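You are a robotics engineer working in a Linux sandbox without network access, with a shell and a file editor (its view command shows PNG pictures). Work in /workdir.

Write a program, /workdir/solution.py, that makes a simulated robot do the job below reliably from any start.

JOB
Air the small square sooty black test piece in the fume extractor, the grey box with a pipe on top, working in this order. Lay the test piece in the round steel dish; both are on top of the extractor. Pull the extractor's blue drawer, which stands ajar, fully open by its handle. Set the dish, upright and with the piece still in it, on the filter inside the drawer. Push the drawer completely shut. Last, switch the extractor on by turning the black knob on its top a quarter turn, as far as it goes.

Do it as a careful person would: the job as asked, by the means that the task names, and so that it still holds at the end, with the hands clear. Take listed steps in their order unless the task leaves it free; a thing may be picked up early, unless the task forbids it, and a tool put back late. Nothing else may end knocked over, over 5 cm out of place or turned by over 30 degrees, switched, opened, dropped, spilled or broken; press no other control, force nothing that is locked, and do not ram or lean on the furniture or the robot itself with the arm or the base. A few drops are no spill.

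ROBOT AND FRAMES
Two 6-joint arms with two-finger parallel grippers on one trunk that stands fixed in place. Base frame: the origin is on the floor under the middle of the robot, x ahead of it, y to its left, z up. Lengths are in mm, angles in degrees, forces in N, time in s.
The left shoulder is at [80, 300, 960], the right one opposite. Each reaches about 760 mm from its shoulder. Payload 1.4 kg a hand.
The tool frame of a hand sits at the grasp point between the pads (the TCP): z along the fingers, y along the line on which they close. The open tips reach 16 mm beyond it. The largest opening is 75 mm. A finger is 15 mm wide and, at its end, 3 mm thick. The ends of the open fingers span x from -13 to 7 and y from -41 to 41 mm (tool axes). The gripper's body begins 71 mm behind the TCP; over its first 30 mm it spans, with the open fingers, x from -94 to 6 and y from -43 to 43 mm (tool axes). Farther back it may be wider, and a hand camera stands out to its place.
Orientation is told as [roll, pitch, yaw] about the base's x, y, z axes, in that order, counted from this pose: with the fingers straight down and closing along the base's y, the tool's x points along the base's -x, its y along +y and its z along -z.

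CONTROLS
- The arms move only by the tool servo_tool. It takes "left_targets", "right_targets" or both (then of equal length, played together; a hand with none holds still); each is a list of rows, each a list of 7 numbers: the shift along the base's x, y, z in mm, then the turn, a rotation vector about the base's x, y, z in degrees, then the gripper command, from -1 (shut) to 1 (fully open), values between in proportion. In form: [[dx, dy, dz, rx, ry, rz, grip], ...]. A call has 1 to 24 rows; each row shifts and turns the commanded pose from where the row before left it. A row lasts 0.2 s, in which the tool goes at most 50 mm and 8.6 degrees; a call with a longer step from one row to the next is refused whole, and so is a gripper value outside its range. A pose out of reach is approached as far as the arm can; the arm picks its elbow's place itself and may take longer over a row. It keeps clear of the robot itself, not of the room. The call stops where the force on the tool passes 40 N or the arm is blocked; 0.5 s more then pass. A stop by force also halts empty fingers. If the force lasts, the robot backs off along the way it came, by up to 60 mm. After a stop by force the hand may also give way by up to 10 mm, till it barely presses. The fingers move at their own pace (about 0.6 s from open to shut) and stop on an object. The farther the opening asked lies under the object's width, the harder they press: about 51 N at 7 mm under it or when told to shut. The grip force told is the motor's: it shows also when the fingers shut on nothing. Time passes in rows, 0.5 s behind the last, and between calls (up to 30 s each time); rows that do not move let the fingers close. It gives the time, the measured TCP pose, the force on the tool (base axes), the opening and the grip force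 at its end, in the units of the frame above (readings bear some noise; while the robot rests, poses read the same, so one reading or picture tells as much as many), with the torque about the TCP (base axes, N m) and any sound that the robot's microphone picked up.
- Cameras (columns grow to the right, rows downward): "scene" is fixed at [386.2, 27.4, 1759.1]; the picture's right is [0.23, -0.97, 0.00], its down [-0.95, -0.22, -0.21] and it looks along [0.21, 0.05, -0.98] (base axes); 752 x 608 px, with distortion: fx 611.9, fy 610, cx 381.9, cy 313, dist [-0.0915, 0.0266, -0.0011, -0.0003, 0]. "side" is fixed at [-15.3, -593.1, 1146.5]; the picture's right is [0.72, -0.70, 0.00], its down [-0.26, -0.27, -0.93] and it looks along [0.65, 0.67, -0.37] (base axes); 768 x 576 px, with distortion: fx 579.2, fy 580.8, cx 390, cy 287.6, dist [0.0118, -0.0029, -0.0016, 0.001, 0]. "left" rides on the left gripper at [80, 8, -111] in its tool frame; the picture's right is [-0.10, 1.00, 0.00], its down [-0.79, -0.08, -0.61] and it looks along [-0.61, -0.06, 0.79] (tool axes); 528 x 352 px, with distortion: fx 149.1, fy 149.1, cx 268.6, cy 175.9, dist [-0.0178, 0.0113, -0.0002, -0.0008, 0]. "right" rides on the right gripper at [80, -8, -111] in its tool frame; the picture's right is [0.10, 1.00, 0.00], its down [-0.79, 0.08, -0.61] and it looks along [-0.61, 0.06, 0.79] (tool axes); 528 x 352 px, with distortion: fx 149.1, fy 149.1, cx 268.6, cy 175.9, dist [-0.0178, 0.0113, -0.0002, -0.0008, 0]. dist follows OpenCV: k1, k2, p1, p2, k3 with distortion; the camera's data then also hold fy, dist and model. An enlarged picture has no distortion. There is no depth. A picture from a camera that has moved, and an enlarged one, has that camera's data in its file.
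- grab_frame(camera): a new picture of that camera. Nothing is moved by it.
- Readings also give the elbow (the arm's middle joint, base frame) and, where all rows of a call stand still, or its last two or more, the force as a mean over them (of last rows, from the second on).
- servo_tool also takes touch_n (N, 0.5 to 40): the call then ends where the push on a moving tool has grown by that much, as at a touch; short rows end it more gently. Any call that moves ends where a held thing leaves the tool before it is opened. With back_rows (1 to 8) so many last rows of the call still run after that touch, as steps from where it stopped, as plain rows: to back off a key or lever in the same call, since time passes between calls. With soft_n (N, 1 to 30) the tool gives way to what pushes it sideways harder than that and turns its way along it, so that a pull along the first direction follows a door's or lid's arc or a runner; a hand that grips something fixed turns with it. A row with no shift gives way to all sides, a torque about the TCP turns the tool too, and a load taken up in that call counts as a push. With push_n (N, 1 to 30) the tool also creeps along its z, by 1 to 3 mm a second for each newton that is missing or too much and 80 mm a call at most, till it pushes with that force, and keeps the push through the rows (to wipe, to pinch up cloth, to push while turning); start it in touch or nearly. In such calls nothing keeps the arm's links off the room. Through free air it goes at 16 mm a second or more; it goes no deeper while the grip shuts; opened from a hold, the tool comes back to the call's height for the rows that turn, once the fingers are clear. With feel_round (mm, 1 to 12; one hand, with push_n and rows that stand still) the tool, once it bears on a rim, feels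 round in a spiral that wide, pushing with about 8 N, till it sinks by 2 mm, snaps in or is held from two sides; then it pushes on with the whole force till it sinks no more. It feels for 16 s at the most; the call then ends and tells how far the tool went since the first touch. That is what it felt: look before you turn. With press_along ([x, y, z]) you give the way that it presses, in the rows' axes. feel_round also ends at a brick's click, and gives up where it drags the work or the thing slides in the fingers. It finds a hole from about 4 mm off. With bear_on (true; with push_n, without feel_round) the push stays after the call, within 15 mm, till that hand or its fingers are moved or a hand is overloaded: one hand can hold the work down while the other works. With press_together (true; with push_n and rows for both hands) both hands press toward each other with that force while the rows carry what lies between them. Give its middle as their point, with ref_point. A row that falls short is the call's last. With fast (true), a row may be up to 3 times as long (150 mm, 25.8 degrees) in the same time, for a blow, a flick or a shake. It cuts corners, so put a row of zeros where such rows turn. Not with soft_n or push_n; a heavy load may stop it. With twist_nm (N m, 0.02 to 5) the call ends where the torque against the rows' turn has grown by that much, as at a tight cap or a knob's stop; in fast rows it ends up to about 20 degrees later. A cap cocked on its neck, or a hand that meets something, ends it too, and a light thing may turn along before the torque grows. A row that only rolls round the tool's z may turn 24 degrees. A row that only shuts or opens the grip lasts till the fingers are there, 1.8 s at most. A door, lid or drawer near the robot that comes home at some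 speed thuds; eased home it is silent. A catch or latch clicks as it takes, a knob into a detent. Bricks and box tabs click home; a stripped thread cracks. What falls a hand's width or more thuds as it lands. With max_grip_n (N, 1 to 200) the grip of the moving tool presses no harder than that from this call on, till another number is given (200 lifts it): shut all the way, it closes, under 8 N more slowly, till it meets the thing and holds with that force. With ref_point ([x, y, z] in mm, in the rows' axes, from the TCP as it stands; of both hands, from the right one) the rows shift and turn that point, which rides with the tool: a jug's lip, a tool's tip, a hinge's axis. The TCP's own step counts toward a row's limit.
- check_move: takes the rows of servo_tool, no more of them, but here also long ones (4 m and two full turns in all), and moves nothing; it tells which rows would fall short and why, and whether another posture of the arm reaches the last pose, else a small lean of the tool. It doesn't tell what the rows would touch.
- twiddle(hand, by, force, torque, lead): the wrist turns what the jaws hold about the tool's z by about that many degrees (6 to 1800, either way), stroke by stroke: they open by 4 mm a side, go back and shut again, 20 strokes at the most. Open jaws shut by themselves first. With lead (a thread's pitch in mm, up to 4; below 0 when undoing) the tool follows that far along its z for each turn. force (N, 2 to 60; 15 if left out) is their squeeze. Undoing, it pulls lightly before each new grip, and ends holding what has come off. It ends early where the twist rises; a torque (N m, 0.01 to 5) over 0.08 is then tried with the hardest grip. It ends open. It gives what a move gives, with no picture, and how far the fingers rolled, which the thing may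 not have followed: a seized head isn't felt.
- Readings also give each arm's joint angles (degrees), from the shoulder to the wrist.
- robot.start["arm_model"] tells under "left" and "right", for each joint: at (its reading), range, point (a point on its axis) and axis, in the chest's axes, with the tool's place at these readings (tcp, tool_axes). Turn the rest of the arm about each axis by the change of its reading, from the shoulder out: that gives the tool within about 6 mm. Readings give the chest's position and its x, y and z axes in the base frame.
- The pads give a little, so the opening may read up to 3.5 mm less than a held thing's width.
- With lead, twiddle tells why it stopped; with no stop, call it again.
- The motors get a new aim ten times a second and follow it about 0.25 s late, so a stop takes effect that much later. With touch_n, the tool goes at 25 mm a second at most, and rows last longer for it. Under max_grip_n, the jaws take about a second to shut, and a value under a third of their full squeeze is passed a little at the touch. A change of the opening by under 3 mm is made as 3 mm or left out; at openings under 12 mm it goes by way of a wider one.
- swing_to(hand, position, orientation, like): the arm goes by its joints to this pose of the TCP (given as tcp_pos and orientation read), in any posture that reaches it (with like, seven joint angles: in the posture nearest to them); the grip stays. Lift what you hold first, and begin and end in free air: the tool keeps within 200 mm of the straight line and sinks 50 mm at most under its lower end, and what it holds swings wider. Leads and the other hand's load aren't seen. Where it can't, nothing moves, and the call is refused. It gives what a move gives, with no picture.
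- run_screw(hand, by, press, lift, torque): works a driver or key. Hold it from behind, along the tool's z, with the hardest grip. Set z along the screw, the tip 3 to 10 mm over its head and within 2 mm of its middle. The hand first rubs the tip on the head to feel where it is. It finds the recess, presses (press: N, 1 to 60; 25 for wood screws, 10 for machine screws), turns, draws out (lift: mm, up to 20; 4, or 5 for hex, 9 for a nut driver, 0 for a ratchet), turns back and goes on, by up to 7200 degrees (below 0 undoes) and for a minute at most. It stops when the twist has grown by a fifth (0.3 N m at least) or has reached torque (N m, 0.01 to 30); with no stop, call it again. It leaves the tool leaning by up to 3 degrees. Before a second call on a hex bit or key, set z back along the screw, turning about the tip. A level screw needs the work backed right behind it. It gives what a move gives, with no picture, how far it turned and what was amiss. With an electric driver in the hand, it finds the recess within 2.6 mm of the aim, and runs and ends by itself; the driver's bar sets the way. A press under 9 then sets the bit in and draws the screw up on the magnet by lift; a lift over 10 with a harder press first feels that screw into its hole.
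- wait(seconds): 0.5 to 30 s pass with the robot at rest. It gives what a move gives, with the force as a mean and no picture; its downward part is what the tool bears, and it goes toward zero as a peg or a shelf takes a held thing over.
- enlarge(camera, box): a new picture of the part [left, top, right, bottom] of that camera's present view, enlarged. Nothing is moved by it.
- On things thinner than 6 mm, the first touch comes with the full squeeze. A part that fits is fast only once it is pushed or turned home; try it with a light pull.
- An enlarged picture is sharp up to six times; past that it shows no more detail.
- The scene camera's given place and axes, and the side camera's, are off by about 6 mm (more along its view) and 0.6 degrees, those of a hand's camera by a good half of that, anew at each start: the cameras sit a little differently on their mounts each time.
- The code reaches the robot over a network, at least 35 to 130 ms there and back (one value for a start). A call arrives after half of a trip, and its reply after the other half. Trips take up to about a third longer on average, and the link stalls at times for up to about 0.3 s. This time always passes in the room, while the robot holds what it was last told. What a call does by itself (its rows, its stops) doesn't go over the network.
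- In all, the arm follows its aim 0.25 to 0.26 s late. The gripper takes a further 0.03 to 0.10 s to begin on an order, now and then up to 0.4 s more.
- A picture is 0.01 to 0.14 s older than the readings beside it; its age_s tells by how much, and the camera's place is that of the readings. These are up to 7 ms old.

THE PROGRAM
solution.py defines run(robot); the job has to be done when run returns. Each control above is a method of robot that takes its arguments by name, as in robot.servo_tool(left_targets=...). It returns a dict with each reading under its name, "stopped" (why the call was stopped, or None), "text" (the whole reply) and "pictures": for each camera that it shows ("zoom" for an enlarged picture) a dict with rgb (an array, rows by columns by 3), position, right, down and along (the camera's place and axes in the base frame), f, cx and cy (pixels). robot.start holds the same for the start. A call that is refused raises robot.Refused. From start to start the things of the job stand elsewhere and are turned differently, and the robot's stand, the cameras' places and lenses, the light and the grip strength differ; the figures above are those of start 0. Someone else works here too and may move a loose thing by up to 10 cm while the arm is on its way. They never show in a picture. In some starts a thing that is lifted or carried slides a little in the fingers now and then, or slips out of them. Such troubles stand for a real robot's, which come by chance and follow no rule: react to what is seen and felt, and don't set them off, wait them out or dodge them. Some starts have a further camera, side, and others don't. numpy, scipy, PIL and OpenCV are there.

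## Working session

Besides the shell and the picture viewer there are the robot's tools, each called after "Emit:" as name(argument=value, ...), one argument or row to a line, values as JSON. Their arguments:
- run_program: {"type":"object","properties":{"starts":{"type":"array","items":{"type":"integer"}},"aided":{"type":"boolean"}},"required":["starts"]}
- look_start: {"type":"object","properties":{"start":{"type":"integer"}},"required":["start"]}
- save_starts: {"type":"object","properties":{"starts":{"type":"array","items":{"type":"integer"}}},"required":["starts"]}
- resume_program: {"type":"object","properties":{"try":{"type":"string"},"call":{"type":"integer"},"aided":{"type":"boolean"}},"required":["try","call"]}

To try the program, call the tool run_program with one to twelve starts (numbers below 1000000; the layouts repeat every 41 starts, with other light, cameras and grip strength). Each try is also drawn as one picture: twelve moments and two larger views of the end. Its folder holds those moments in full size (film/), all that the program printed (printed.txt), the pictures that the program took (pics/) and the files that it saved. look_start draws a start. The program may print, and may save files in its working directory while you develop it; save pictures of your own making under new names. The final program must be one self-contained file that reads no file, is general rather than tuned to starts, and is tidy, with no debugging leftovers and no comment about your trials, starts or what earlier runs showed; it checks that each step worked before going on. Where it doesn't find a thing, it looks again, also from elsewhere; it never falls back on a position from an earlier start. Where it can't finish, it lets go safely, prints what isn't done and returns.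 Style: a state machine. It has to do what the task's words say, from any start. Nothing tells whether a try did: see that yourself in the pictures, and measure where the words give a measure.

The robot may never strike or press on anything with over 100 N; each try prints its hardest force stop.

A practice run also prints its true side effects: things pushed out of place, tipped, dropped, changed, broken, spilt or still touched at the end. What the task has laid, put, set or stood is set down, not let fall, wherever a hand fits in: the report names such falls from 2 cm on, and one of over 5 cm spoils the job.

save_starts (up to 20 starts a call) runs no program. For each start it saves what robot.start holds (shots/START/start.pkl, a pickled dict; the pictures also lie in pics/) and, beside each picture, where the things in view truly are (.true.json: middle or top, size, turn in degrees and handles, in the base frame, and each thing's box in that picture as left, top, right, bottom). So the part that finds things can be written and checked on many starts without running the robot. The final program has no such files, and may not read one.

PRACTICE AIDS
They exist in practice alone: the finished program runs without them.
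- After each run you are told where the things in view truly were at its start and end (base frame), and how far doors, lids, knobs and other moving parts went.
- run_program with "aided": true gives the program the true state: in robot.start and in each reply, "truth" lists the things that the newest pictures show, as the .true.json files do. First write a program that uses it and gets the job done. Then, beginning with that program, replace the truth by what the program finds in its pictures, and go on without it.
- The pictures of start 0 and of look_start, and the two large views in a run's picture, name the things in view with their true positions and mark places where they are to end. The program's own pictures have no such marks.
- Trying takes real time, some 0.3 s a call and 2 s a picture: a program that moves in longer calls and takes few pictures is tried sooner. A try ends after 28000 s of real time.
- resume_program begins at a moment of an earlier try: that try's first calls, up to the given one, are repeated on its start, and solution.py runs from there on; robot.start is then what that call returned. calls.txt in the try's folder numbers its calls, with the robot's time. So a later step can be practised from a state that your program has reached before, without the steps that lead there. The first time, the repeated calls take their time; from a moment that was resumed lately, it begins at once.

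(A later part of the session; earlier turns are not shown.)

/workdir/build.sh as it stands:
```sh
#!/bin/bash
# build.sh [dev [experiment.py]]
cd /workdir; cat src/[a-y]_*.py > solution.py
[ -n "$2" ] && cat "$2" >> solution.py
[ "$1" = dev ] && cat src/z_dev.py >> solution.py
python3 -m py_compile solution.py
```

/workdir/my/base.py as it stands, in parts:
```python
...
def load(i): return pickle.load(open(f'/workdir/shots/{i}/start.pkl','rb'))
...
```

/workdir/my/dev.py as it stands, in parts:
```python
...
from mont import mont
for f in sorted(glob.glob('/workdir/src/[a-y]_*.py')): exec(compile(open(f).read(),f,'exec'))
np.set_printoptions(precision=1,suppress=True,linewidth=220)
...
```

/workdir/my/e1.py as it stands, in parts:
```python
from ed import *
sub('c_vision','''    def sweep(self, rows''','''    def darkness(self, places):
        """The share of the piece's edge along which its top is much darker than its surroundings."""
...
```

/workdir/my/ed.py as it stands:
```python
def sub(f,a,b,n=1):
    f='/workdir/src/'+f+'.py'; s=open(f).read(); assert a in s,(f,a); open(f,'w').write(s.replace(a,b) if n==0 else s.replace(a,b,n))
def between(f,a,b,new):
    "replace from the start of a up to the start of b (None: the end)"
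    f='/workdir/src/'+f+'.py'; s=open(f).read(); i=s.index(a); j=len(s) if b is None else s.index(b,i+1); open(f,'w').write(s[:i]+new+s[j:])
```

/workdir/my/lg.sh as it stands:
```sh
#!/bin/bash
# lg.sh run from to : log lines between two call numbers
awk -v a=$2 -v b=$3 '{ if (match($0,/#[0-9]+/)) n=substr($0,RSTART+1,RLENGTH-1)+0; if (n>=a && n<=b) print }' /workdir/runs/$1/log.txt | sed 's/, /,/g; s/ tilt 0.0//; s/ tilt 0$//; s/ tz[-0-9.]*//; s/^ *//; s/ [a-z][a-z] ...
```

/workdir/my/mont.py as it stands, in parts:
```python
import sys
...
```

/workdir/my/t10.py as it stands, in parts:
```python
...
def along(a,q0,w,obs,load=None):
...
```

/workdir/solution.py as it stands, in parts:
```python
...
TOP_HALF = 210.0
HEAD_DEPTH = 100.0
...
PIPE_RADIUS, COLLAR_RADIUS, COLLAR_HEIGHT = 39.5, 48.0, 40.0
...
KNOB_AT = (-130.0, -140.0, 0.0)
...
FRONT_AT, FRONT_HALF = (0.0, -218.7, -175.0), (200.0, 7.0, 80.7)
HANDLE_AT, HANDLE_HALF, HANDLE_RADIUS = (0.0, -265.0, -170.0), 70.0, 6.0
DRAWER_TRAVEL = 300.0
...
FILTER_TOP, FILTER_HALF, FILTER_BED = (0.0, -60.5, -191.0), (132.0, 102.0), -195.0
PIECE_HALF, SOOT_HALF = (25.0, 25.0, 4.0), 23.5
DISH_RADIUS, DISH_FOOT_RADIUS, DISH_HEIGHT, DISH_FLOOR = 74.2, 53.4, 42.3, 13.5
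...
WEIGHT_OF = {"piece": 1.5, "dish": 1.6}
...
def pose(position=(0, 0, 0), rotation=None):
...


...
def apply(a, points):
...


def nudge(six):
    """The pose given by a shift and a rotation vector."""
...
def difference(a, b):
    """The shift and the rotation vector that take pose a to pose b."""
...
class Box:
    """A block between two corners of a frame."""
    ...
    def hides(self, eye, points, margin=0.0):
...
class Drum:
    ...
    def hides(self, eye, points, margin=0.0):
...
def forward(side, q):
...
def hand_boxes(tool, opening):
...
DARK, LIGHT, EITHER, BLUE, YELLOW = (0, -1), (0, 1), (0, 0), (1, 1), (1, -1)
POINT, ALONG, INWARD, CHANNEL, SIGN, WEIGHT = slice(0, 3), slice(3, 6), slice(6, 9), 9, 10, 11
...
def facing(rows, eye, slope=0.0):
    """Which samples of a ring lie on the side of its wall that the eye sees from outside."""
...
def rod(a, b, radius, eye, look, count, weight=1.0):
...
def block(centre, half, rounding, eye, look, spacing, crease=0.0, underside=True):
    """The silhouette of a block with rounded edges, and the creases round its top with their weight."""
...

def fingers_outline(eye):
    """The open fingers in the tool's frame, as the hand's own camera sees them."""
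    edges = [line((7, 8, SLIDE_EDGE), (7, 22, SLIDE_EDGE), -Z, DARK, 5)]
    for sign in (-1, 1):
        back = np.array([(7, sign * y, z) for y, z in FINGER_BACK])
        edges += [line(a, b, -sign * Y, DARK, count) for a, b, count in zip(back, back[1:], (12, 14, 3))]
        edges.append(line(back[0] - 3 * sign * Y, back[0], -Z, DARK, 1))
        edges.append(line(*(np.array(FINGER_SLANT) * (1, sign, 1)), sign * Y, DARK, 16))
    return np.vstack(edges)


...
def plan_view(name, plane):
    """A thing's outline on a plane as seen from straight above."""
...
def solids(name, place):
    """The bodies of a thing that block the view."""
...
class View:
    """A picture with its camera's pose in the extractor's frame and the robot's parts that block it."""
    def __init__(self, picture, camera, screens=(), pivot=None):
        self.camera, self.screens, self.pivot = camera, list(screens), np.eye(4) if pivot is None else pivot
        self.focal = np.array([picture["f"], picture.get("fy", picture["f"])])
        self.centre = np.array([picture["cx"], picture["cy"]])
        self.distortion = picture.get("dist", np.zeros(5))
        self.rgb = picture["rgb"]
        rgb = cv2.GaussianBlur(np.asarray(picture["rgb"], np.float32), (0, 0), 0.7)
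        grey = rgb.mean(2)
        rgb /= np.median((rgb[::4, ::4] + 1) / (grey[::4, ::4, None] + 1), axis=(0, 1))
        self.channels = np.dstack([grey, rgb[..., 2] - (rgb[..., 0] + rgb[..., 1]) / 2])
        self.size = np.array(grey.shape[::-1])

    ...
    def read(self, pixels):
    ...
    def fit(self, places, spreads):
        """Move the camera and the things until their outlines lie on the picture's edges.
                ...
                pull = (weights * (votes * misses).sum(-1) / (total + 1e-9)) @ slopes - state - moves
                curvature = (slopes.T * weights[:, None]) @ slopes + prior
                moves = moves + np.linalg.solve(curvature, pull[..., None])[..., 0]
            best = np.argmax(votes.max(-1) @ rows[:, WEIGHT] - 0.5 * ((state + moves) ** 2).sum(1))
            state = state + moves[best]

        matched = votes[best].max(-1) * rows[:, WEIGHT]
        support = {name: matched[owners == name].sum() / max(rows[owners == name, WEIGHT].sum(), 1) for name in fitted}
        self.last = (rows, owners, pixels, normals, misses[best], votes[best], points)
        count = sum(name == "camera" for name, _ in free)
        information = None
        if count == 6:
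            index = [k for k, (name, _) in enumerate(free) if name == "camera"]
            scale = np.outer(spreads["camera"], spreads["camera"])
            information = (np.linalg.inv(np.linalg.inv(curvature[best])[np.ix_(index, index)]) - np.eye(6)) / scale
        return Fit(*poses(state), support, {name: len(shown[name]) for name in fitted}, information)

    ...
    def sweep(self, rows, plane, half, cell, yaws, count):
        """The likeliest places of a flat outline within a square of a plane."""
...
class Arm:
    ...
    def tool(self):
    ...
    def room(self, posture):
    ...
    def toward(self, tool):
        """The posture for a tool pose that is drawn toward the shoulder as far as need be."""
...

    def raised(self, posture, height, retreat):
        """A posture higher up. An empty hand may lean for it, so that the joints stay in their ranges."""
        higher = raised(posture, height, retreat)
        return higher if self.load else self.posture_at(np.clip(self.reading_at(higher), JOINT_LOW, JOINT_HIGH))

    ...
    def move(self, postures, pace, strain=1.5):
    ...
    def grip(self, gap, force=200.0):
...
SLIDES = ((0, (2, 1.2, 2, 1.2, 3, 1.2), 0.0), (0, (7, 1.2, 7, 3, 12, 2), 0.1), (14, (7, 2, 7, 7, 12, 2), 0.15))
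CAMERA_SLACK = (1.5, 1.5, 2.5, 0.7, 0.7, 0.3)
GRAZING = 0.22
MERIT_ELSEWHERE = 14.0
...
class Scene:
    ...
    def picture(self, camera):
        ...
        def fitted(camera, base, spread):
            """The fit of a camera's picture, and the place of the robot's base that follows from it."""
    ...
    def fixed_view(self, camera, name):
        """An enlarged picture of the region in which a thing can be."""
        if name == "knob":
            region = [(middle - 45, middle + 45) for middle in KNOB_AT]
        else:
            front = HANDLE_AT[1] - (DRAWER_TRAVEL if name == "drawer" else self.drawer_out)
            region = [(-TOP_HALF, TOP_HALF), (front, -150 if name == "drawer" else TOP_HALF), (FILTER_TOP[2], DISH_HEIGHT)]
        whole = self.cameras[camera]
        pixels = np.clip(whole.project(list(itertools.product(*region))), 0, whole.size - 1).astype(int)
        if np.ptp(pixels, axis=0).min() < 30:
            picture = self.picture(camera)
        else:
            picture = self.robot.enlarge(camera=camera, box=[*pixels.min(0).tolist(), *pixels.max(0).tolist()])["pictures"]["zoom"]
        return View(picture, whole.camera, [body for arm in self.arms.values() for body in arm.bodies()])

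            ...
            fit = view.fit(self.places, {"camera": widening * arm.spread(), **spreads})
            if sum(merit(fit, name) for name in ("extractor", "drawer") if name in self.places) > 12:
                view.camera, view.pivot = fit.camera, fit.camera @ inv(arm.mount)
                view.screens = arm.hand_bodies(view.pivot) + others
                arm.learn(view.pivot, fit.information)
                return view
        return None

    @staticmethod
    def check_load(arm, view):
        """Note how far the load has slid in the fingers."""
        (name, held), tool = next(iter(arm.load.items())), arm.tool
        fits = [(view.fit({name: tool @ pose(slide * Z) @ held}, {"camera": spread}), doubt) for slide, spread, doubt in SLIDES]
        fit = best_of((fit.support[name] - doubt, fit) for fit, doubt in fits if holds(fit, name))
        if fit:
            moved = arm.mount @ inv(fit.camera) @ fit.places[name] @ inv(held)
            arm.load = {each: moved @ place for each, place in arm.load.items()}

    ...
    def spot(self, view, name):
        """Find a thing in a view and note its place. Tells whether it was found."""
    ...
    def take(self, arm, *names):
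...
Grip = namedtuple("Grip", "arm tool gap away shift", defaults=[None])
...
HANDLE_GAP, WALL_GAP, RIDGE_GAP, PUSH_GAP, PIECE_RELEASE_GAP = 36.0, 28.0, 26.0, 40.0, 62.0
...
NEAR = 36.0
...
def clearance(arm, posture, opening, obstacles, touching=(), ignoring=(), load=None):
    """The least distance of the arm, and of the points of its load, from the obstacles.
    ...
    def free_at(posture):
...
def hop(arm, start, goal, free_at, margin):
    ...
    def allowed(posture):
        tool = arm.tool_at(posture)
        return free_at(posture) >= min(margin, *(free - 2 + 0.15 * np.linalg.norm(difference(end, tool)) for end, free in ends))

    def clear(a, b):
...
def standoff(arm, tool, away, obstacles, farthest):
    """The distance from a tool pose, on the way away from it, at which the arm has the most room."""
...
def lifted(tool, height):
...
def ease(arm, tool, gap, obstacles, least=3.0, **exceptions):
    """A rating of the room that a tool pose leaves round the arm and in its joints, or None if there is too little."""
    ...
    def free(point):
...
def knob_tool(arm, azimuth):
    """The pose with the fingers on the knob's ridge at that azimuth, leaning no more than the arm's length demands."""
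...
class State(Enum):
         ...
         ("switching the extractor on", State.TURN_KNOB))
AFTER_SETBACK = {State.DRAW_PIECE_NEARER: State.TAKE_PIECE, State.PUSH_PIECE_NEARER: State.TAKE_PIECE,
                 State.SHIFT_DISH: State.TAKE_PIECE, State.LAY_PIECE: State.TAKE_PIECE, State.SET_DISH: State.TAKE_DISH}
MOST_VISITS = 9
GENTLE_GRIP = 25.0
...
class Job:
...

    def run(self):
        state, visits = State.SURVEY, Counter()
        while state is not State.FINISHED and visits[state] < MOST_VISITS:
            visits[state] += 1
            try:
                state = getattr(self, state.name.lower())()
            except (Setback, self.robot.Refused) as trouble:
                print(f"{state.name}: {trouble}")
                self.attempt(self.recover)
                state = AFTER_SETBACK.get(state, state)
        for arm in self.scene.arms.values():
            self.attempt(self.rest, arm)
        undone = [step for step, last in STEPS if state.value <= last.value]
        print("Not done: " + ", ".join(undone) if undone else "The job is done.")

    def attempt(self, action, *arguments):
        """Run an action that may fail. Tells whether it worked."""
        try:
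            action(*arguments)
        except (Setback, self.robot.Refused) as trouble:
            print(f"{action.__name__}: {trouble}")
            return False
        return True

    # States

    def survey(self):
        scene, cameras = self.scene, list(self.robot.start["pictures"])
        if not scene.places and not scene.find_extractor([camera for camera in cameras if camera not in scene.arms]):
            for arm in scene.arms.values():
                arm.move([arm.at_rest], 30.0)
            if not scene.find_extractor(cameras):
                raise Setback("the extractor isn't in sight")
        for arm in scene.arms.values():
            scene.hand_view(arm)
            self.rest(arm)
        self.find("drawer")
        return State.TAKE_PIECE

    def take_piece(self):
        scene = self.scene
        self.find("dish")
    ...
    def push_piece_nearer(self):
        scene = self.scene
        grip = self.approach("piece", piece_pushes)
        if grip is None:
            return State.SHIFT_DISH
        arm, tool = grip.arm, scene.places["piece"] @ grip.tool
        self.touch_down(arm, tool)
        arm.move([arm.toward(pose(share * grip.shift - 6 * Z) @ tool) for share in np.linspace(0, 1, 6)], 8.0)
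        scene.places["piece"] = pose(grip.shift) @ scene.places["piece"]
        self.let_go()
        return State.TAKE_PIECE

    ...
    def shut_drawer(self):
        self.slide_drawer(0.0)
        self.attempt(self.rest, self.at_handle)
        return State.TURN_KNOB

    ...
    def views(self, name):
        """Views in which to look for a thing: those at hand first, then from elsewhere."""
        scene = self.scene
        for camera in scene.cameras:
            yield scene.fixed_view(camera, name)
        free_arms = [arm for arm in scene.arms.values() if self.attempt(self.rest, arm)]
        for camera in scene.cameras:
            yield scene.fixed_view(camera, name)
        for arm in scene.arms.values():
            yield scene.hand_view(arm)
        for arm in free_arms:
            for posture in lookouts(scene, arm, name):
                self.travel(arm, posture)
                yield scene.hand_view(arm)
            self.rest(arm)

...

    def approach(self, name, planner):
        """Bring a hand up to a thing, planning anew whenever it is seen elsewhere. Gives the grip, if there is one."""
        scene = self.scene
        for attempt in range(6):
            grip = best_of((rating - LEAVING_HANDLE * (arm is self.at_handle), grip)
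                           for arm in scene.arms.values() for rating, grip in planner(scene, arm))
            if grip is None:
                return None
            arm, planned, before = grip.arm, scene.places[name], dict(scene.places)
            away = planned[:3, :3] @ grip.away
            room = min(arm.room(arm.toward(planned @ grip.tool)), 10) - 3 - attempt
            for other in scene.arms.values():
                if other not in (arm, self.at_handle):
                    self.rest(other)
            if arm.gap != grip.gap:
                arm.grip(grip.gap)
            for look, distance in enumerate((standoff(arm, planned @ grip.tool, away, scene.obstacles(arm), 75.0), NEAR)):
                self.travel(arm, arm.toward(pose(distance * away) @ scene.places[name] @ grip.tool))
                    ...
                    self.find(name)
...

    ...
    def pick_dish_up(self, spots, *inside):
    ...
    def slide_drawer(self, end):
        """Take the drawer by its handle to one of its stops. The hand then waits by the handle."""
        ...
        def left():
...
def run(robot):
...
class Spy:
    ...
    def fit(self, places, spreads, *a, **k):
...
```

View /workdir/runs/021_start115/film.png

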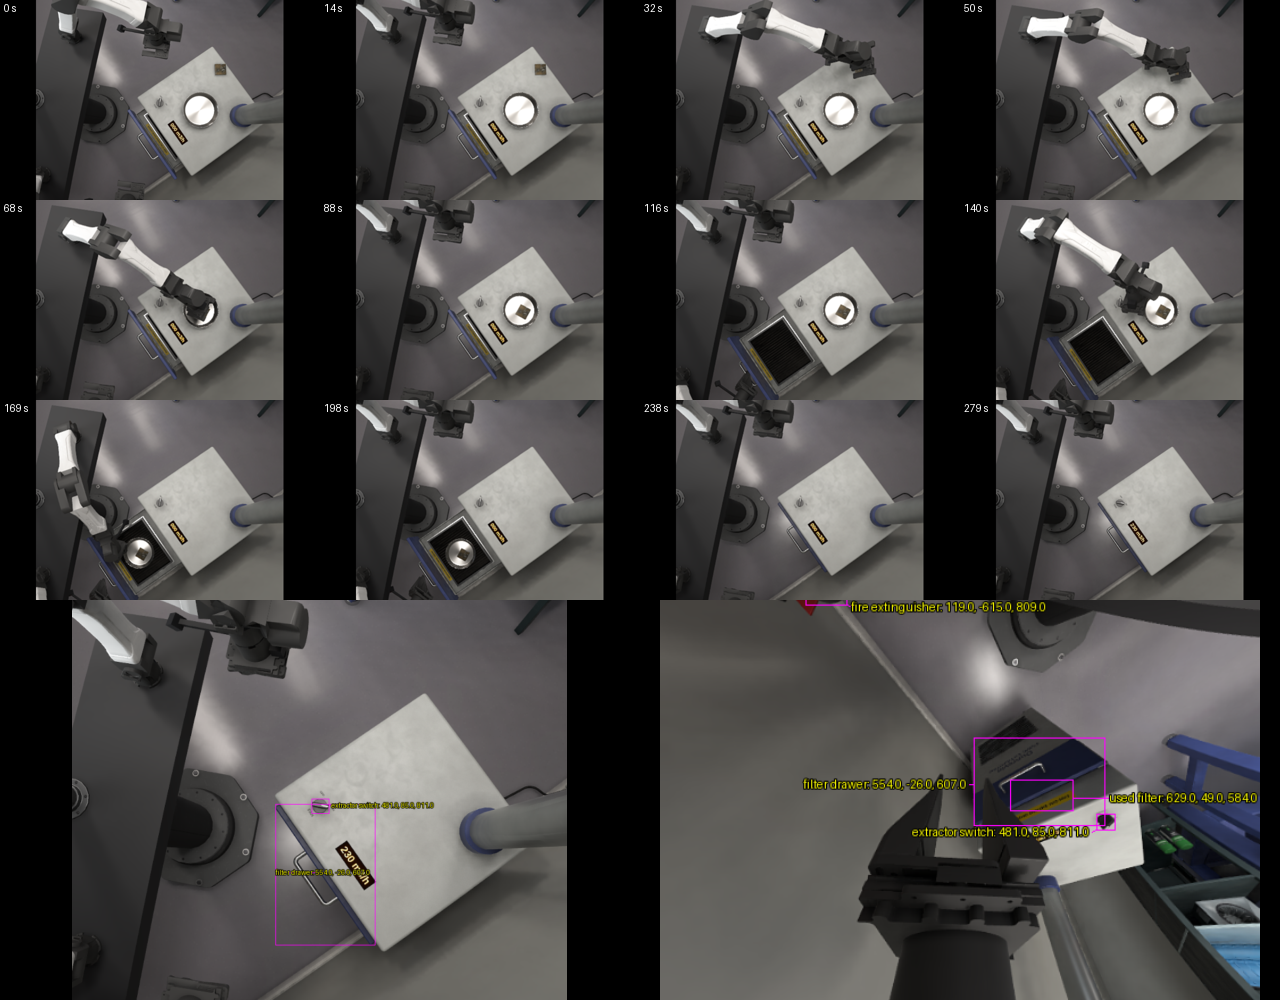

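```bash
cd /workdir/my && ./lg.sh 021_start116 104 119 150; ./lg.sh 021_start86 125 136 150; ./lg.sh 021_start113 102 113 150;  ./lg.sh 020_start106 114 128 150
```

```text
#104 r n4 d[-1,14,-8] at [-4.6,-578.4,-153.4] q[-50,68,131,16,41,23] F[0,-2,3] o35.8 
#105 r n3 d[10,-12,-2] at [5.0,-578.0,-156.3] q[-51,68,130,15,42,23] F[0,1,-2] o35.8 
#106 r n6 d[-4,29,-14] at [-9.6,-562.4,-169.6] q[-46,72,131,8,44,18] F[-1,-3,0] o35.8 
#107 r n6 d[0,0,0] at [-10.1,-563.1,-170.6] q[-46,72,131,7,43,18] F[0,0,3] o11.6 
#108 r n13 d[89,76,0] at [-10.0,-448.4,-171.0] q[-16,70,134,-23,50,-24] F[-3,-5,1] o11.5 
#109 r n13 d[109,118,-10] at [-12.5,-281.9,-170.8] q[9,72,112,-28,45,-58] F[-4,-5,6] o11.5 
#110 r n10 d[3,3,0] at [-12.4,-276.9,-170.7] q[10,72,111,-27,44,-58] F[-4,-5,5] o11.5 
#111 r n10 d[4,3,0] at [-12.1,-272.2,-170.8] q[10,72,110,-27,44,-59] F[-5,-5,6] o11.5 
#112 r n10 d[3,3,0] at [-12.8,-267.7,-171.0] q[10,72,109,-26,44,-59] F[-3,-6,6] o11.5 
#113 r n10 d[4,4,0] at [-12.7,-262.6,-170.7] q[11,72,108,-26,44,-60] F[-4,-5,6] o11.5 
#114 r n10 d[3,3,0] at [-12.7,-260.4,-170.8] q[11,73,108,-26,44,-60] F[-7,-7,8] o11.5  heard: thud
[239s] == let_go
#115 r n4 d[-7,-7,-2] at [-12.7,-261.2,-171.4] q[11,73,107,-24,44,-60] F[-2,-2,4] o11.5 
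#116 r n6 d[0,0,0] at [-11.9,-260.0,-171.0] q[11,73,107,-25,44,-60] F[0,-1,2] o35.6 
#117 r n8 d[-11,-41,47] at [6.2,-298.8,-136.0] q[5,64,116,-19,46,-53] F[1,1,-4] o35.6 
#118 spot drawer fixed True 0.73/131 0.21/146 [0.0,-2.0,0.0] yaw 0 true -0.0
#119 r n15 d[-65,-71,132] at [11.4,-396.6,-2.0] q[2,26,124,30,26,-28] F[-1,2,-3] o35.6 
#125 r n6 d[0,0,0] at [15.1,-564.0,-169.9] q[-34,71,117,13,45,8] F[-2,1,2] o11.8 
#126 r n23 d[211,200,-6] at [12.1,-282.0,-169.4] q[6,78,86,-7,44,-49] F[-5,-4,5] o11.8 
#127 r n7 d[1,3,-1] at [11.1,-277.8,-169.6] q[7,79,85,-6,44,-50] F[-6,-3,6] o11.8 
#128 r n10 d[2,3,-1] at [11.3,-272.5,-169.3] q[7,79,84,-5,44,-50] F[-5,-4,5] o11.8 
#129 r n11 d[4,4,0] at [11.8,-268.2,-169.3] q[7,80,82,-4,44,-50] F[-6,-4,6] o11.8 
#130 r n11 d[3,4,0] at [11.6,-263.5,-169.1] q[8,80,81,-4,44,-51] F[-5,-4,5] o11.8 
#131 r n10 d[3,4,0] at [11.4,-259.9,-169.0] q[8,81,79,-2,44,-51] F[-8,-5,7] o11.8  heard: thud
#132 r n11 d[3,3,0] at [11.5,-260.1,-169.8] q[8,81,77,1,44,-50] F[-11,-6,9] o11.8 
[268s] == let_go
#133 r n4 d[-8,-7,-2] at [11.8,-260.0,-169.1] q[8,81,77,2,44,-50] F[-6,-3,7] o11.8 
#134 r n6 d[0,0,0] at [12.0,-260.8,-169.2] q[8,81,77,2,44,-50] F[1,-1,0] o35.8 
#135 r n8 d[-13,-43,47] at [29.5,-299.6,-138.4] q[3,74,85,7,46,-43] F[4,1,-3] o35.8 
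#136 spot drawer fixed True 0.59/134 0.17/134 [0.0,1.8,0.0] yaw 0 true 0.0
#102 r n6 d[0,0,0] at [17.5,-563.8,-170.8] q[-47,72,127,10,41,24] F[0,-1,2] o11.3 
#103 r n13 d[98,83,3] at [18.5,-444.3,-171.1] q[-17,69,130,-20,48,-17] F[-4,-3,0] o11.3 
#104 r n13 d[108,119,-6] at [14.6,-280.6,-170.3] q[7,72,110,-28,44,-50] F[-5,-4,5] o11.3 
#105 r n10 d[3,4,0] at [13.9,-277.5,-170.9] q[8,72,110,-28,44,-51] F[-5,-4,6] o11.3 
#106 r n10 d[4,4,0] at [14.3,-271.4,-170.8] q[8,73,108,-27,43,-52] F[-4,-5,6] o11.3 
#107 r n11 d[4,4,0] at [14.0,-266.2,-170.5] q[9,73,107,-27,43,-52] F[-4,-4,6] o11.3 
#108 r n11 d[4,4,0] at [14.1,-261.0,-170.5] q[9,73,106,-26,43,-53] F[-4,-5,6] o11.3 
#109 r n10 d[3,4,0] at [14.0,-259.8,-170.7] q[9,73,106,-25,43,-53] F[-7,-7,9] o11.3 
[241s] == let_go
#110 r n4 d[-8,-6,-2] at [14.4,-260.2,-171.1] q[9,73,105,-24,43,-52] F[-4,-3,5] o11.3 
#111 r n6 d[0,0,0] at [15.2,-259.0,-170.7] q[9,73,105,-24,43,-52] F[-3,0,5] o36.2 
#112 r n8 d[-13,-42,45] at [32.4,-299.1,-137.0] q[3,65,113,-18,45,-44] F[2,1,-6] o36.2 
#113 spot drawer fixed True 0.62/133 0.23/157 [0.0,-0.9,0.0] yaw 0 true -0.0
#114 l n3 d[5,-8,10] at [-28.1,-566.0,-174.6] q[-38,85,49,54,26,34] F[4,-2,-4] o35.7 
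#115 l n2 d[-4,3,1] at [-32.5,-562.0,-174.4] q[-38,85,50,54,26,35] F[5,-4,-4] o35.7 
#116 l n6 d[0,0,0] at [-32.9,-562.7,-174.6] q[-38,85,50,54,26,35] F[0,-1,-1] o11.4 
#117 l n14 d[2,122,-4] at [-31.9,-459.0,-175.7] q[-27,70,83,28,26,22] F[1,-7,0] o11.4 
#118 l n14 d[-1,172,-2] at [-32.0,-285.2,-175.6] q[-3,64,102,6,24,-4] F[1,-6,1] o11.4 
#119 l n11 d[0,6,0] at [-32.2,-280.1,-175.8] q[-2,64,102,5,24,-5] F[-2,-4,1] o11.4 
#120 l n10 d[0,5,0] at [-31.9,-274.3,-175.8] q[-1,64,102,5,24,-6] F[0,-5,0] o11.4 
#121 l n11 d[0,6,0] at [-32.9,-268.5,-176.0] q[0,64,102,5,24,-7] F[0,-5,1] o11.4 
#122 l n11 d[0,6,0] at [-32.3,-262.4,-175.9] q[1,64,102,4,24,-8] F[1,-5,1] o11.4 
#123 l n12 d[0,6,0] at [-32.0,-259.3,-175.5] q[1,64,102,4,24,-8] F[2,-6,1] o11.4  heard: thud
#124 l n10 d[0,5,0] at [-32.0,-258.8,-175.7] q[2,64,102,4,23,-8] F[1,-7,2] o11.4 
[323s] == let_go
#125 l n5 d[-1,-16,0] at [-32.4,-260.0,-175.8] q[2,63,103,4,23,-8] F[0,-3,0] o11.4 
#126 l n6 d[0,0,0] at [-33.0,-256.8,-176.0] q[2,63,103,4,23,-9] F[2,-1,-2] o36.5 
#127 l n7 d[-13,-25,50] at [-43.9,-279.7,-128.4] q[-1,53,109,9,23,-6] F[1,1,-3] o36.5 
#128 spot drawer fixed True 0.75/110 0.28/107 [0.0,1.1,0.0] yaw 0 true -0.0
```

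```bash
cd /workdir/my && cp -r ../src src_021 && cat > e3.py <<'EOF'
from ed import *
LAST='''        self.last = (rows, owners, pixels, normals, misses[best], votes[best], points)
'''
sub('c_vision',LAST,'')
sub('c_vision','''        self.rgb = picture["rgb"]
''','')
s=open('dev.py').read()
s=s.replace("exec(compile(open(f).read(),f,'exec'))","""exec(compile(open(f).read().replace('        matched = votes[best]','        self.last = (rows, owners, pixels, normals, misses[best], votes[best], points); matched = votes[best]').replace('        grey = rgb.mean(2)','        self.rgb = picture["rgb"]; grey = rgb.mean(2)'),f,'exec'))""")
open('dev.py','w').write(s)
sub('g_job','''        self.slide_drawer(0.0)
        self.attempt(self.rest, self.at_handle)
''','''        self.slide_drawer(0.0)
        self.rest_all()
''')
sub('g_job','''        for arm in self.scene.arms.values():
            self.attempt(self.rest, arm)
        undone''','''        self.rest_all()
        undone''')
sub('g_job','''        free_arms = [arm for arm in scene.arms.values() if self.attempt(self.rest, arm)]
''','''        free_arms = self.rest_all()
''')
sub('g_job','''    def approach(self''','''    def rest_all(self):
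        """Bring the arms out of the way. Gives those that got there."""
        return [arm for arm in self.scene.arms.values() if self.attempt(self.rest, arm)]

    def approach(self''')
sub('g_job','''            return State.TAKE_PIECE
        self.pick_dish_up(filter_spots, "piece")''','''            return State.TAKE_PIECE
        if self.scene.dish_on_filter:
            return State.SHUT_DRAWER
        self.pick_dish_up(filter_spots, "piece")''')
sub('g_job','''            except (Setback, self.robot.Refused) as trouble:
                print(f"{state.name}''','''            except Exception as trouble:  # whatever has gone wrong, the hands must let go safely
                print(f"{state.name}''')
sub('g_job','''        except (Setback, self.robot.Refused) as trouble:
            print(f"{action''','''        except Exception as trouble:
            print(f"{action''')
EOF
python3 e3.py; cd .. && ./build.sh && python3 - <<'EOF'
import ast,re,collections
s=open('/workdir/solution.py').read(); t=ast.parse(s)
words=collections.Counter(re.findall(r'[A-Za-z_]\w*',s))
names=set()
for n in ast.walk(t):
    if isinstance(n,(ast.FunctionDef,ast.ClassDef)): names.add(n.name)
    if isinstance(n,ast.Name) and isinstance(n.ctx,ast.Store): names.add(n.id)
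    if isinstance(n,ast.Attribute) and isinstance(n.ctx,ast.Store): names.add(n.attr)
    if isinstance(n,ast.arg): names.add(n.arg)
    if isinstance(n,ast.alias): names.add(n.asname or n.name)
print([n for n in names if words[n]<2])
for f in ast.walk(t):
    if isinstance(f,ast.FunctionDef):
        st={n.id for n in ast.walk(f) if isinstance(n,ast.Name) and isinstance(n.ctx,ast.Store)}|{a.arg for a in f.args.args}; ld={n.id for n in ast.walk(f) if isinstance(n,ast.Name) and isinstance(n.ctx,ast.Load)}
        u={x for x in st-ld if not x.startswith('_')}
        if u: print(f.name,u)
EOF
for f in src/[a-y]_*.py; do awk -v f=$(basename $f) 'length>120 {print f":"NR": "$0}' $f; done
```

```text
['lay_piece', 'draw_piece_nearer', 'shut_drawer', 'open_drawer', 'take_piece', 'set_dish', 'turn_knob', 'push_piece_nearer', 'shift_dish', 'survey', 'take_dish', '_arm']
fingers_outline {'eye'}
__init__ {'self'}
attempt {'self'}
a_geom.py:169:         return super().hides(eye, points, margin) & ~(within & (local[..., 2] > DISH_FLOOR - 2) & (start[2] > DISH_HEIGHT))
c_vision.py:72:         edges += [foot[facing(foot, eye)], *rod(pipe + 4 * Z, pipe + (COLLAR_HEIGHT - 4) * Z, COLLAR_RADIUS, eye, BLUE, 5)]
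c_vision.py:83:     return np.vstack([*block(np.array(FRONT_AT), FRONT_HALF, 3.0, eye, BLUE, 10), parts[~front.hides(eye, parts[:, POINT], 4.0)]])
d_arm.py:92:         moved = [self.base @ nudge(step[6:]) @ forward(self.side, self.posture + step[:6]) for step in 0.01 * np.eye(12)]
d_arm.py:117:             return sum(WEIGHT_OF[name] * (forward(self.side, q) @ held)[2, 3] for name, held in self.load.items()) / 1000
d_arm.py:143:         """Go through the postures at pace mm a row, keeping at most strain degrees of what else now loads the joints."""
d_arm.py:174:         """Go to a nearby tool pose and, if asked, correct until the hand rests within so many mm of it or is held up."""
d_arm.py:205:         return hand_boxes(tool, self.opening) + [body for name, held in self.load.items() for body in solids(name, tool @ held)]
e_scene.py:59:         fits = {camera: fitted(camera, rough, (15, 15, 12, 0.8, 0.8, 1.0)) for camera in cameras if camera not in self.arms}
e_scene.py:77:             region = [(-TOP_HALF, TOP_HALF), (front, -150 if name == "drawer" else TOP_HALF), (FILTER_TOP[2], DISH_HEIGHT)]
e_scene.py:83:             picture = self.robot.enlarge(camera=camera, box=[*pixels.min(0).tolist(), *pixels.max(0).tolist()])["pictures"]["zoom"]
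e_scene.py:94:             fit = View(picture, arm.mount, pivot=arm.mount).fit({"fingers": np.eye(4)}, {"camera": (3, 3, 4.5, 0.3, 0.3, 0.3)})
e_scene.py:115:         fits = [(view.fit({name: tool @ pose(slide * Z) @ held}, {"camera": spread}), doubt) for slide, spread, doubt in SLIDES]
e_scene.py:133:         return [guess for plane, half in planes for guess in view.sweep(plan_view(name, plane), plane, half, 3, yaws, 2)]
e_scene.py:223:             found["piece"] = [Box((-PIECE_HALF[0], -PIECE_HALF[1], 0), np.multiply(PIECE_HALF, (1, 1, 2)), places["piece"])]
f_plan.py:57:         return clearance(arm, posture, arm.opening, obstacles, load=load) if arm.room(posture) >= least_room else -np.inf
f_plan.py:73:         return free_at(posture) >= min(margin, *(free - 2 + 0.15 * np.linalg.norm(difference(end, tool)) for end, free in ends))
f_plan.py:190:         if after < before and all(free(point) >= min(free(middle) - 1, 40) for point in np.linspace(middle, middle + shift, 8)):
f_plan.py:218:     """Poses with the lower fingertip of the rolled hand beside the piece, each with a push that makes it easier to take."""
f_plan.py:223:         for swing, roll, tilt, behind in itertools.product(range(-40, 41, 10), range(-90, 91, 15), range(30, 75, 4), (32, 36, 40)):
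f_plan.py:238:         rating = ease(arm, tool, WALL_GAP, obstacles, 8.0, touching=("filter" if spot[2] < -1 else "extractor",), load=load)
f_plan.py:266:     return [(-0.3 * np.hypot(x, y), apply(scene.filter, (x, y, 0))) for x, y in ((0, 0), (-25, 0), (25, 0), (0, -18), (0, 18))]
f_plan.py:281:             spots.append((0.1 * min(free, 40) + 0.3 * min(lane.distance(spot) - DISH_RADIUS, 50) - 0.15 * too_far, spot))
f_plan.py:287:     target = {"drawer": pose(-scene.drawer_out * Y) @ pose(FRONT_AT), "knob": pose(KNOB_AT)}.get(name, scene.places.get(name, pose()))[:3, 3]
f_plan.py:316:             rating = min(free, 25) + min(roomy, 35) + min(room, 15) - 0.15 * abs(tilt - 10) - 0.1 * abs(aside) - 0.04 * lever
f_plan.py:339:             if ease(arm, knob_tool(arm, scene.knob_angle + flip - turn), RIDGE_GAP, obstacles, ignoring=("knob",)) is None:
g_job.py:110:         arm.move([arm.toward(pose(share * grip.shift + 4 * Z) @ tool) for share in np.linspace(0, 1, 6)], 8.0, strain=0.0)
g_job.py:230:         """Look from the hand where it is and whether a loose thing has been moved. Tells whether the named one was seen."""
g_job.py:272:             for look, distance in enumerate((standoff(arm, planned @ grip.tool, away, scene.obstacles(arm), 75.0), NEAR)):
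g_job.py:382:             arm.move([arm.toward(pose(way * ahead) @ arm.tool) for way in np.linspace(0, left() - 10, 13)[1:]], 14.0, 8.0)
```

```bash
cd /workdir/my && cat > e4.py <<'EOF'
from ed import *
sub('a_geom','''        return super().hides(eye, points, margin) & ~(within & (local[..., 2] > DISH_FLOOR - 2) & (start[2] > DISH_HEIGHT))''',
'''        through_mouth = within & (local[..., 2] > DISH_FLOOR - 2) & (start[2] > DISH_HEIGHT)
        return super().hides(eye, points, margin) & ~through_mouth''')
sub('c_vision','''        edges += [foot[facing(foot, eye)], *rod(pipe + 4 * Z, pipe + (COLLAR_HEIGHT - 4) * Z, COLLAR_RADIUS, eye, BLUE, 5)]''',
'''        edges += [foot[facing(foot, eye)]]
        edges += rod(pipe + 4 * Z, pipe + (COLLAR_HEIGHT - 4) * Z, COLLAR_RADIUS, eye, BLUE, 5)''')
sub('c_vision','''    return np.vstack([*block(np.array(FRONT_AT), FRONT_HALF, 3.0, eye, BLUE, 10), parts[~front.hides(eye, parts[:, POINT], 4.0)]])''',
'''    hidden = front.hides(eye, parts[:, POINT], 4.0)
    return np.vstack([*block(np.array(FRONT_AT), FRONT_HALF, 3.0, eye, BLUE, 10), parts[~hidden]])''')
sub('c_vision','def fingers_outline(eye)','def fingers_outline(_eye)')
sub('d_arm','''        moved = [self.base @ nudge(step[6:]) @ forward(self.side, self.posture + step[:6]) for step in 0.01 * np.eye(12)]''',
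'''        moved = [self.base @ nudge(step[6:]) @ forward(self.side, self.posture + step[:6])
                 for step in 0.01 * np.eye(12)]''')
sub('d_arm','''            return sum(WEIGHT_OF[name] * (forward(self.side, q) @ held)[2, 3] for name, held in self.load.items()) / 1000''',
'''            tool = forward(self.side, q)
            return sum(WEIGHT_OF[name] * (tool @ held)[2, 3] for name, held in self.load.items()) / 1000''')
sub('d_arm','''Go through the postures at pace mm a row, keeping at most strain degrees of what else now loads the joints.''',
'''Go through the postures at pace mm a row, keeping at most strain degrees of the joints' present pressure.''')
sub('d_arm','''Go to a nearby tool pose and, if asked, correct until the hand rests within so many mm of it or is held up.''',
'''Go to a nearby tool pose and, if asked, correct until the hand is within so many mm of it or held up.''')
sub('d_arm','''        return hand_boxes(tool, self.opening) + [body for name, held in self.load.items() for body in solids(name, tool @ held)]''',
'''        load = [body for name, held in self.load.items() for body in solids(name, tool @ held)]
        return hand_boxes(tool, self.opening) + load''')
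sub('e_scene','''        fits = {camera: fitted(camera, rough, (15, 15, 12, 0.8, 0.8, 1.0)) for camera in cameras if camera not in self.arms}''',
'''        fits = {camera: fitted(camera, rough, (15, 15, 12, 0.8, 0.8, 1.0))
                for camera in cameras if camera not in self.arms}''')
sub('e_scene','''        else:
            front = HANDLE_AT[1] - (DRAWER_TRAVEL if name == "drawer" else self.drawer_out)
            region = [(-TOP_HALF, TOP_HALF), (front, -150 if name == "drawer" else TOP_HALF), (FILTER_TOP[2], DISH_HEIGHT)]''',
'''        else:
            out, back = (DRAWER_TRAVEL, -150) if name == "drawer" else (self.drawer_out, TOP_HALF)
            region = [(-TOP_HALF, TOP_HALF), (HANDLE_AT[1] - out, back), (FILTER_TOP[2], DISH_HEIGHT)]''')
sub('e_scene','''            picture = self.robot.enlarge(camera=camera, box=[*pixels.min(0).tolist(), *pixels.max(0).tolist()])["pictures"]["zoom"]''',
'''            box = pixels.min(0).tolist() + pixels.max(0).tolist()
            picture = self.robot.enlarge(camera=camera, box=box)["pictures"]["zoom"]''')
sub('e_scene','''            fit = View(picture, arm.mount, pivot=arm.mount).fit({"fingers": np.eye(4)}, {"camera": (3, 3, 4.5, 0.3, 0.3, 0.3)})''',
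'''            fit = View(picture, arm.mount, pivot=arm.mount).fit({"fingers": np.eye(4)}, {"camera": MOUNT_SLACK})''')
sub('e_scene','''GRAZING = 0.22''','''MOUNT_SLACK = (3, 3, 4.5, 0.3, 0.3, 0.3)
GRAZING = 0.22''')
sub('e_scene','''        fits = [(view.fit({name: tool @ pose(slide * Z) @ held}, {"camera": spread}), doubt) for slide, spread, doubt in SLIDES]''',
'''        fits = [(view.fit({name: tool @ pose(slide * Z) @ held}, {"camera": spread}), doubt)
                for slide, spread, doubt in SLIDES]''')
sub('e_scene','''        return [guess for plane, half in planes for guess in view.sweep(plan_view(name, plane), plane, half, 3, yaws, 2)]''',
'''        return [guess for plane, half in planes
                for guess in view.sweep(plan_view(name, plane), plane, half, 3, yaws, 2)]''')
sub('e_scene','''            found["piece"] = [Box((-PIECE_HALF[0], -PIECE_HALF[1], 0), np.multiply(PIECE_HALF, (1, 1, 2)), places["piece"])]''',
'''            found["piece"] = [Box(np.negative(PIECE_HALF), PIECE_HALF, places["piece"] @ pose(PIECE_HALF[2] * Z))]''')
sub('f_plan','''        return clearance(arm, posture, arm.opening, obstacles, load=load) if arm.room(posture) >= least_room else -np.inf''',
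'''        if arm.room(posture) < least_room:
            return -np.inf
        return clearance(arm, posture, arm.opening, obstacles, load=load)''')
sub('f_plan','''        return free_at(posture) >= min(margin, *(free - 2 + 0.15 * np.linalg.norm(difference(end, tool)) for end, free in ends))''',
'''        near_ends = (free - 2 + 0.15 * np.linalg.norm(difference(end, tool)) for end, free in ends)
        return free_at(posture) >= min(margin, *near_ends)''')
sub('f_plan','''        if after < before and all(free(point) >= min(free(middle) - 1, 40) for point in np.linspace(middle, middle + shift, 8)):''',
'''        if after < before and min(map(free, np.linspace(middle, middle + shift, 8))) >= min(free(middle) - 1, 40):''')
sub('f_plan','''Poses with the lower fingertip of the rolled hand beside the piece, each with a push that makes it easier to take.''',
'''Poses with the rolled hand's lower fingertip beside the piece, each with a push that makes it easier to take.''')
sub('f_plan','''        for swing, roll, tilt, behind in itertools.product(range(-40, 41, 10), range(-90, 91, 15), range(30, 75, 4), (32, 36, 40)):''',
'''        for swing, roll, tilt, behind in itertools.product(
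                range(-40, 41, 10), range(-90, 91, 15), range(30, 75, 4), (32, 36, 40)):''')
sub('f_plan','''        rating = ease(arm, tool, WALL_GAP, obstacles, 8.0, touching=("filter" if spot[2] < -1 else "extractor",), load=load)''',
'''        surface = "filter" if spot[2] < -HEAD_DEPTH else "extractor"
        rating = ease(arm, tool, WALL_GAP, obstacles, 8.0, touching=(surface,), load=load)''')
sub('f_plan','''    return [(-0.3 * np.hypot(x, y), apply(scene.filter, (x, y, 0))) for x, y in ((0, 0), (-25, 0), (25, 0), (0, -18), (0, 18))]''',
'''    return [(-0.3 * np.hypot(x, y), apply(scene.filter, (x, y, 0)))
            for x, y in ((0, 0), (-25, 0), (25, 0), (0, -18), (0, 18))]''')
sub('f_plan','''            spots.append((0.1 * min(free, 40) + 0.3 * min(lane.distance(spot) - DISH_RADIUS, 50) - 0.15 * too_far, spot))''',
'''            off_lane = lane.distance(spot) - DISH_RADIUS
            spots.append((0.1 * min(free, 40) + 0.3 * min(off_lane, 50) - 0.15 * too_far, spot))''')
sub('f_plan','''    target = {"drawer": pose(-scene.drawer_out * Y) @ pose(FRONT_AT), "knob": pose(KNOB_AT)}.get(name, scene.places.get(name, pose()))[:3, 3]
    obstacles = scene.obstacles(arm)''',
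'''    regions = {**scene.places, "drawer": pose(FRONT_AT - scene.drawer_out * Y), "knob": pose(KNOB_AT)}
    target, obstacles = regions.get(name, regions["extractor"])[:3, 3], scene.obstacles(arm)''')
sub('f_plan','''            rating = min(free, 25) + min(roomy, 35) + min(room, 15) - 0.15 * abs(tilt - 10) - 0.1 * abs(aside) - 0.04 * lever
            yield rating, Grip(arm, tool, HANDLE_GAP, -tool[:3, 2])''',
'''            awkward = 0.15 * abs(tilt - 10) + 0.1 * abs(aside) + 0.04 * lever
            yield min(free, 25) + min(roomy, 35) + min(room, 15) - awkward, Grip(arm, tool, HANDLE_GAP, -tool[:3, 2])''')
sub('f_plan','''            if ease(arm, knob_tool(arm, scene.knob_angle + flip - turn), RIDGE_GAP, obstacles, ignoring=("knob",)) is None:''',
'''            tool = knob_tool(arm, scene.knob_angle + flip - turn)
            if ease(arm, tool, RIDGE_GAP, obstacles, ignoring=("knob",)) is None:''')
sub('g_job','''        arm.move([arm.toward(pose(share * grip.shift + 4 * Z) @ tool) for share in np.linspace(0, 1, 6)], 8.0, strain=0.0)''',
'''        arm.move(arm.along(lifted(tool, 4), grip.shift, 6), 8.0, strain=0.0)''')
sub('g_job','''        arm.move([arm.toward(pose(share * grip.shift - 6 * Z) @ tool) for share in np.linspace(0, 1, 6)], 8.0)''',
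'''        arm.move(arm.along(lifted(tool, -6), grip.shift, 6), 8.0)''')
sub('g_job','''        tool = arm.tool
        distances = np.linspace(0, standoff(arm, tool, away, self.scene.obstacles(arm), 55.0), 4)[1:]
        arm.move([arm.toward(pose(distance * away) @ tool) for distance in distances], 10.0, strain=0.0)''',
'''        distance = standoff(arm, arm.tool, away, self.scene.obstacles(arm), 55.0)
        arm.move(arm.along(arm.tool, distance * away, 4)[1:], 10.0, strain=0.0)''')
sub('g_job','''            arm.move([arm.toward(pose(way * ahead) @ arm.tool) for way in np.linspace(0, left() - 10, 13)[1:]], 14.0, 8.0)''',
'''            arm.move(arm.along(arm.tool, (left() - 10) * ahead, 13)[1:], 14.0, strain=8.0)''')
sub('d_arm','''    def raised(self''','''    def along(self, tool, shift, count):
        """So many postures on the straight line from a tool pose to the shifted one."""
        return [self.toward(pose(share * shift) @ tool) for share in np.linspace(0, 1, count)]

    def raised(self''')
sub('g_job','''Look from the hand where it is and whether a loose thing has been moved. Tells whether the named one was seen.''',
'''Look where the hand is and whether a loose thing has been moved. Tells whether the named one was seen.''')
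sub('g_job','''            for look, distance in enumerate((standoff(arm, planned @ grip.tool, away, scene.obstacles(arm), 75.0), NEAR)):''',
'''            far = standoff(arm, planned @ grip.tool, away, scene.obstacles(arm), 75.0)
            for look, distance in enumerate((far, NEAR)):''')
between('g_job','AFTER_SETBACK =','MOST_VISITS','')
between('g_job','    def run(self):','        self.rest_all()\n        undone','''    def run(self):
        table = {  # state: (its action, the state that follows a setback in it)
            State.SURVEY: (self.survey, State.SURVEY),
            State.TAKE_PIECE: (self.take_piece, State.TAKE_PIECE),
            State.DRAW_PIECE_NEARER: (self.draw_piece_nearer, State.TAKE_PIECE),
            State.PUSH_PIECE_NEARER: (self.push_piece_nearer, State.TAKE_PIECE),
            State.SHIFT_DISH: (self.shift_dish, State.TAKE_PIECE),
            State.LAY_PIECE: (self.lay_piece, State.TAKE_PIECE),
            State.OPEN_DRAWER: (self.open_drawer, State.OPEN_DRAWER),
            State.TAKE_DISH: (self.take_dish, State.TAKE_DISH),
            State.SET_DISH: (self.set_dish, State.TAKE_DISH),
            State.SHUT_DRAWER: (self.shut_drawer, State.SHUT_DRAWER),
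            State.TURN_KNOB: (self.turn_knob, State.TURN_KNOB),
        }
        state, visits = State.SURVEY, Counter()
        while state is not State.FINISHED and visits[state] < MOST_VISITS:
            visits[state] += 1
            action, fallback = table[state]
            try:
                state = action()
            except Exception as trouble:  # whatever has gone wrong, the hands must let go safely
                print(f"{state.name}: {trouble}")
                self.attempt(self.recover)
                state = fallback
''')
sub('g_job','''    def attempt(self, action''','''    @staticmethod
    def attempt(action''')
EOF
python3 e4.py; cd ..; ./build.sh; awk 'length>120' solution.py; wc -l solution.py; python3 -m pyflakes solution.py; python3 -m pycodestyle --max-line-length=120 solution.py | head; grep -n -B3 '^# ----' solution.py | head -60
```

```text
1884 solution.py
12-import numpy as np
13-from scipy.spatial.transform import Rotation
14-
15:# ---------------------------------------------------------------------------- sizes of things
--
40-X, Y, Z = np.eye(3)
41-
42-
43:# ---------------------------------------------------------------------------------- geometry
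--
170-        return super().hides(eye, points, margin) & ~through_mouth
171-
172-
173:# -------------------------------------------------------------------------------- kinematics
--
305-    return np.array(points)
306-
307-
308:# ---------------------------------------------------------------------------------- outlines
--
484-    return [body for other in places if other != name or name == "extractor" for body in solids(other, places[other])]
485-
486-
487:# ---------------------------------------------------------------------------------- pictures
--
666-    return pose(picture["position"], Rotation.from_matrix(axes).as_matrix())
667-
668-
669:# -------------------------------------------------------------------------------------- arms
--
886-        return [*self.hand_bodies(tool), camera, *arm_drums(self.side, self.posture, base)]
887-
888-
889:# ------------------------------------------------------------------------------------- scene
--
1117-        return found
1118-
1119-
1120:# ---------------------------------------------------------------------------------- planning
--
1471-            yield turned - 0.5 * ahead - (180 - tilt_of(tool)), Grip(arm, inv(place) @ tool, RIDGE_GAP, Z)
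1472-
1473-
1474:# --------------------------------------------------------------------------------------- job
python3.13: No module named pyflakes
python3.13: No module named pycodestyle
```

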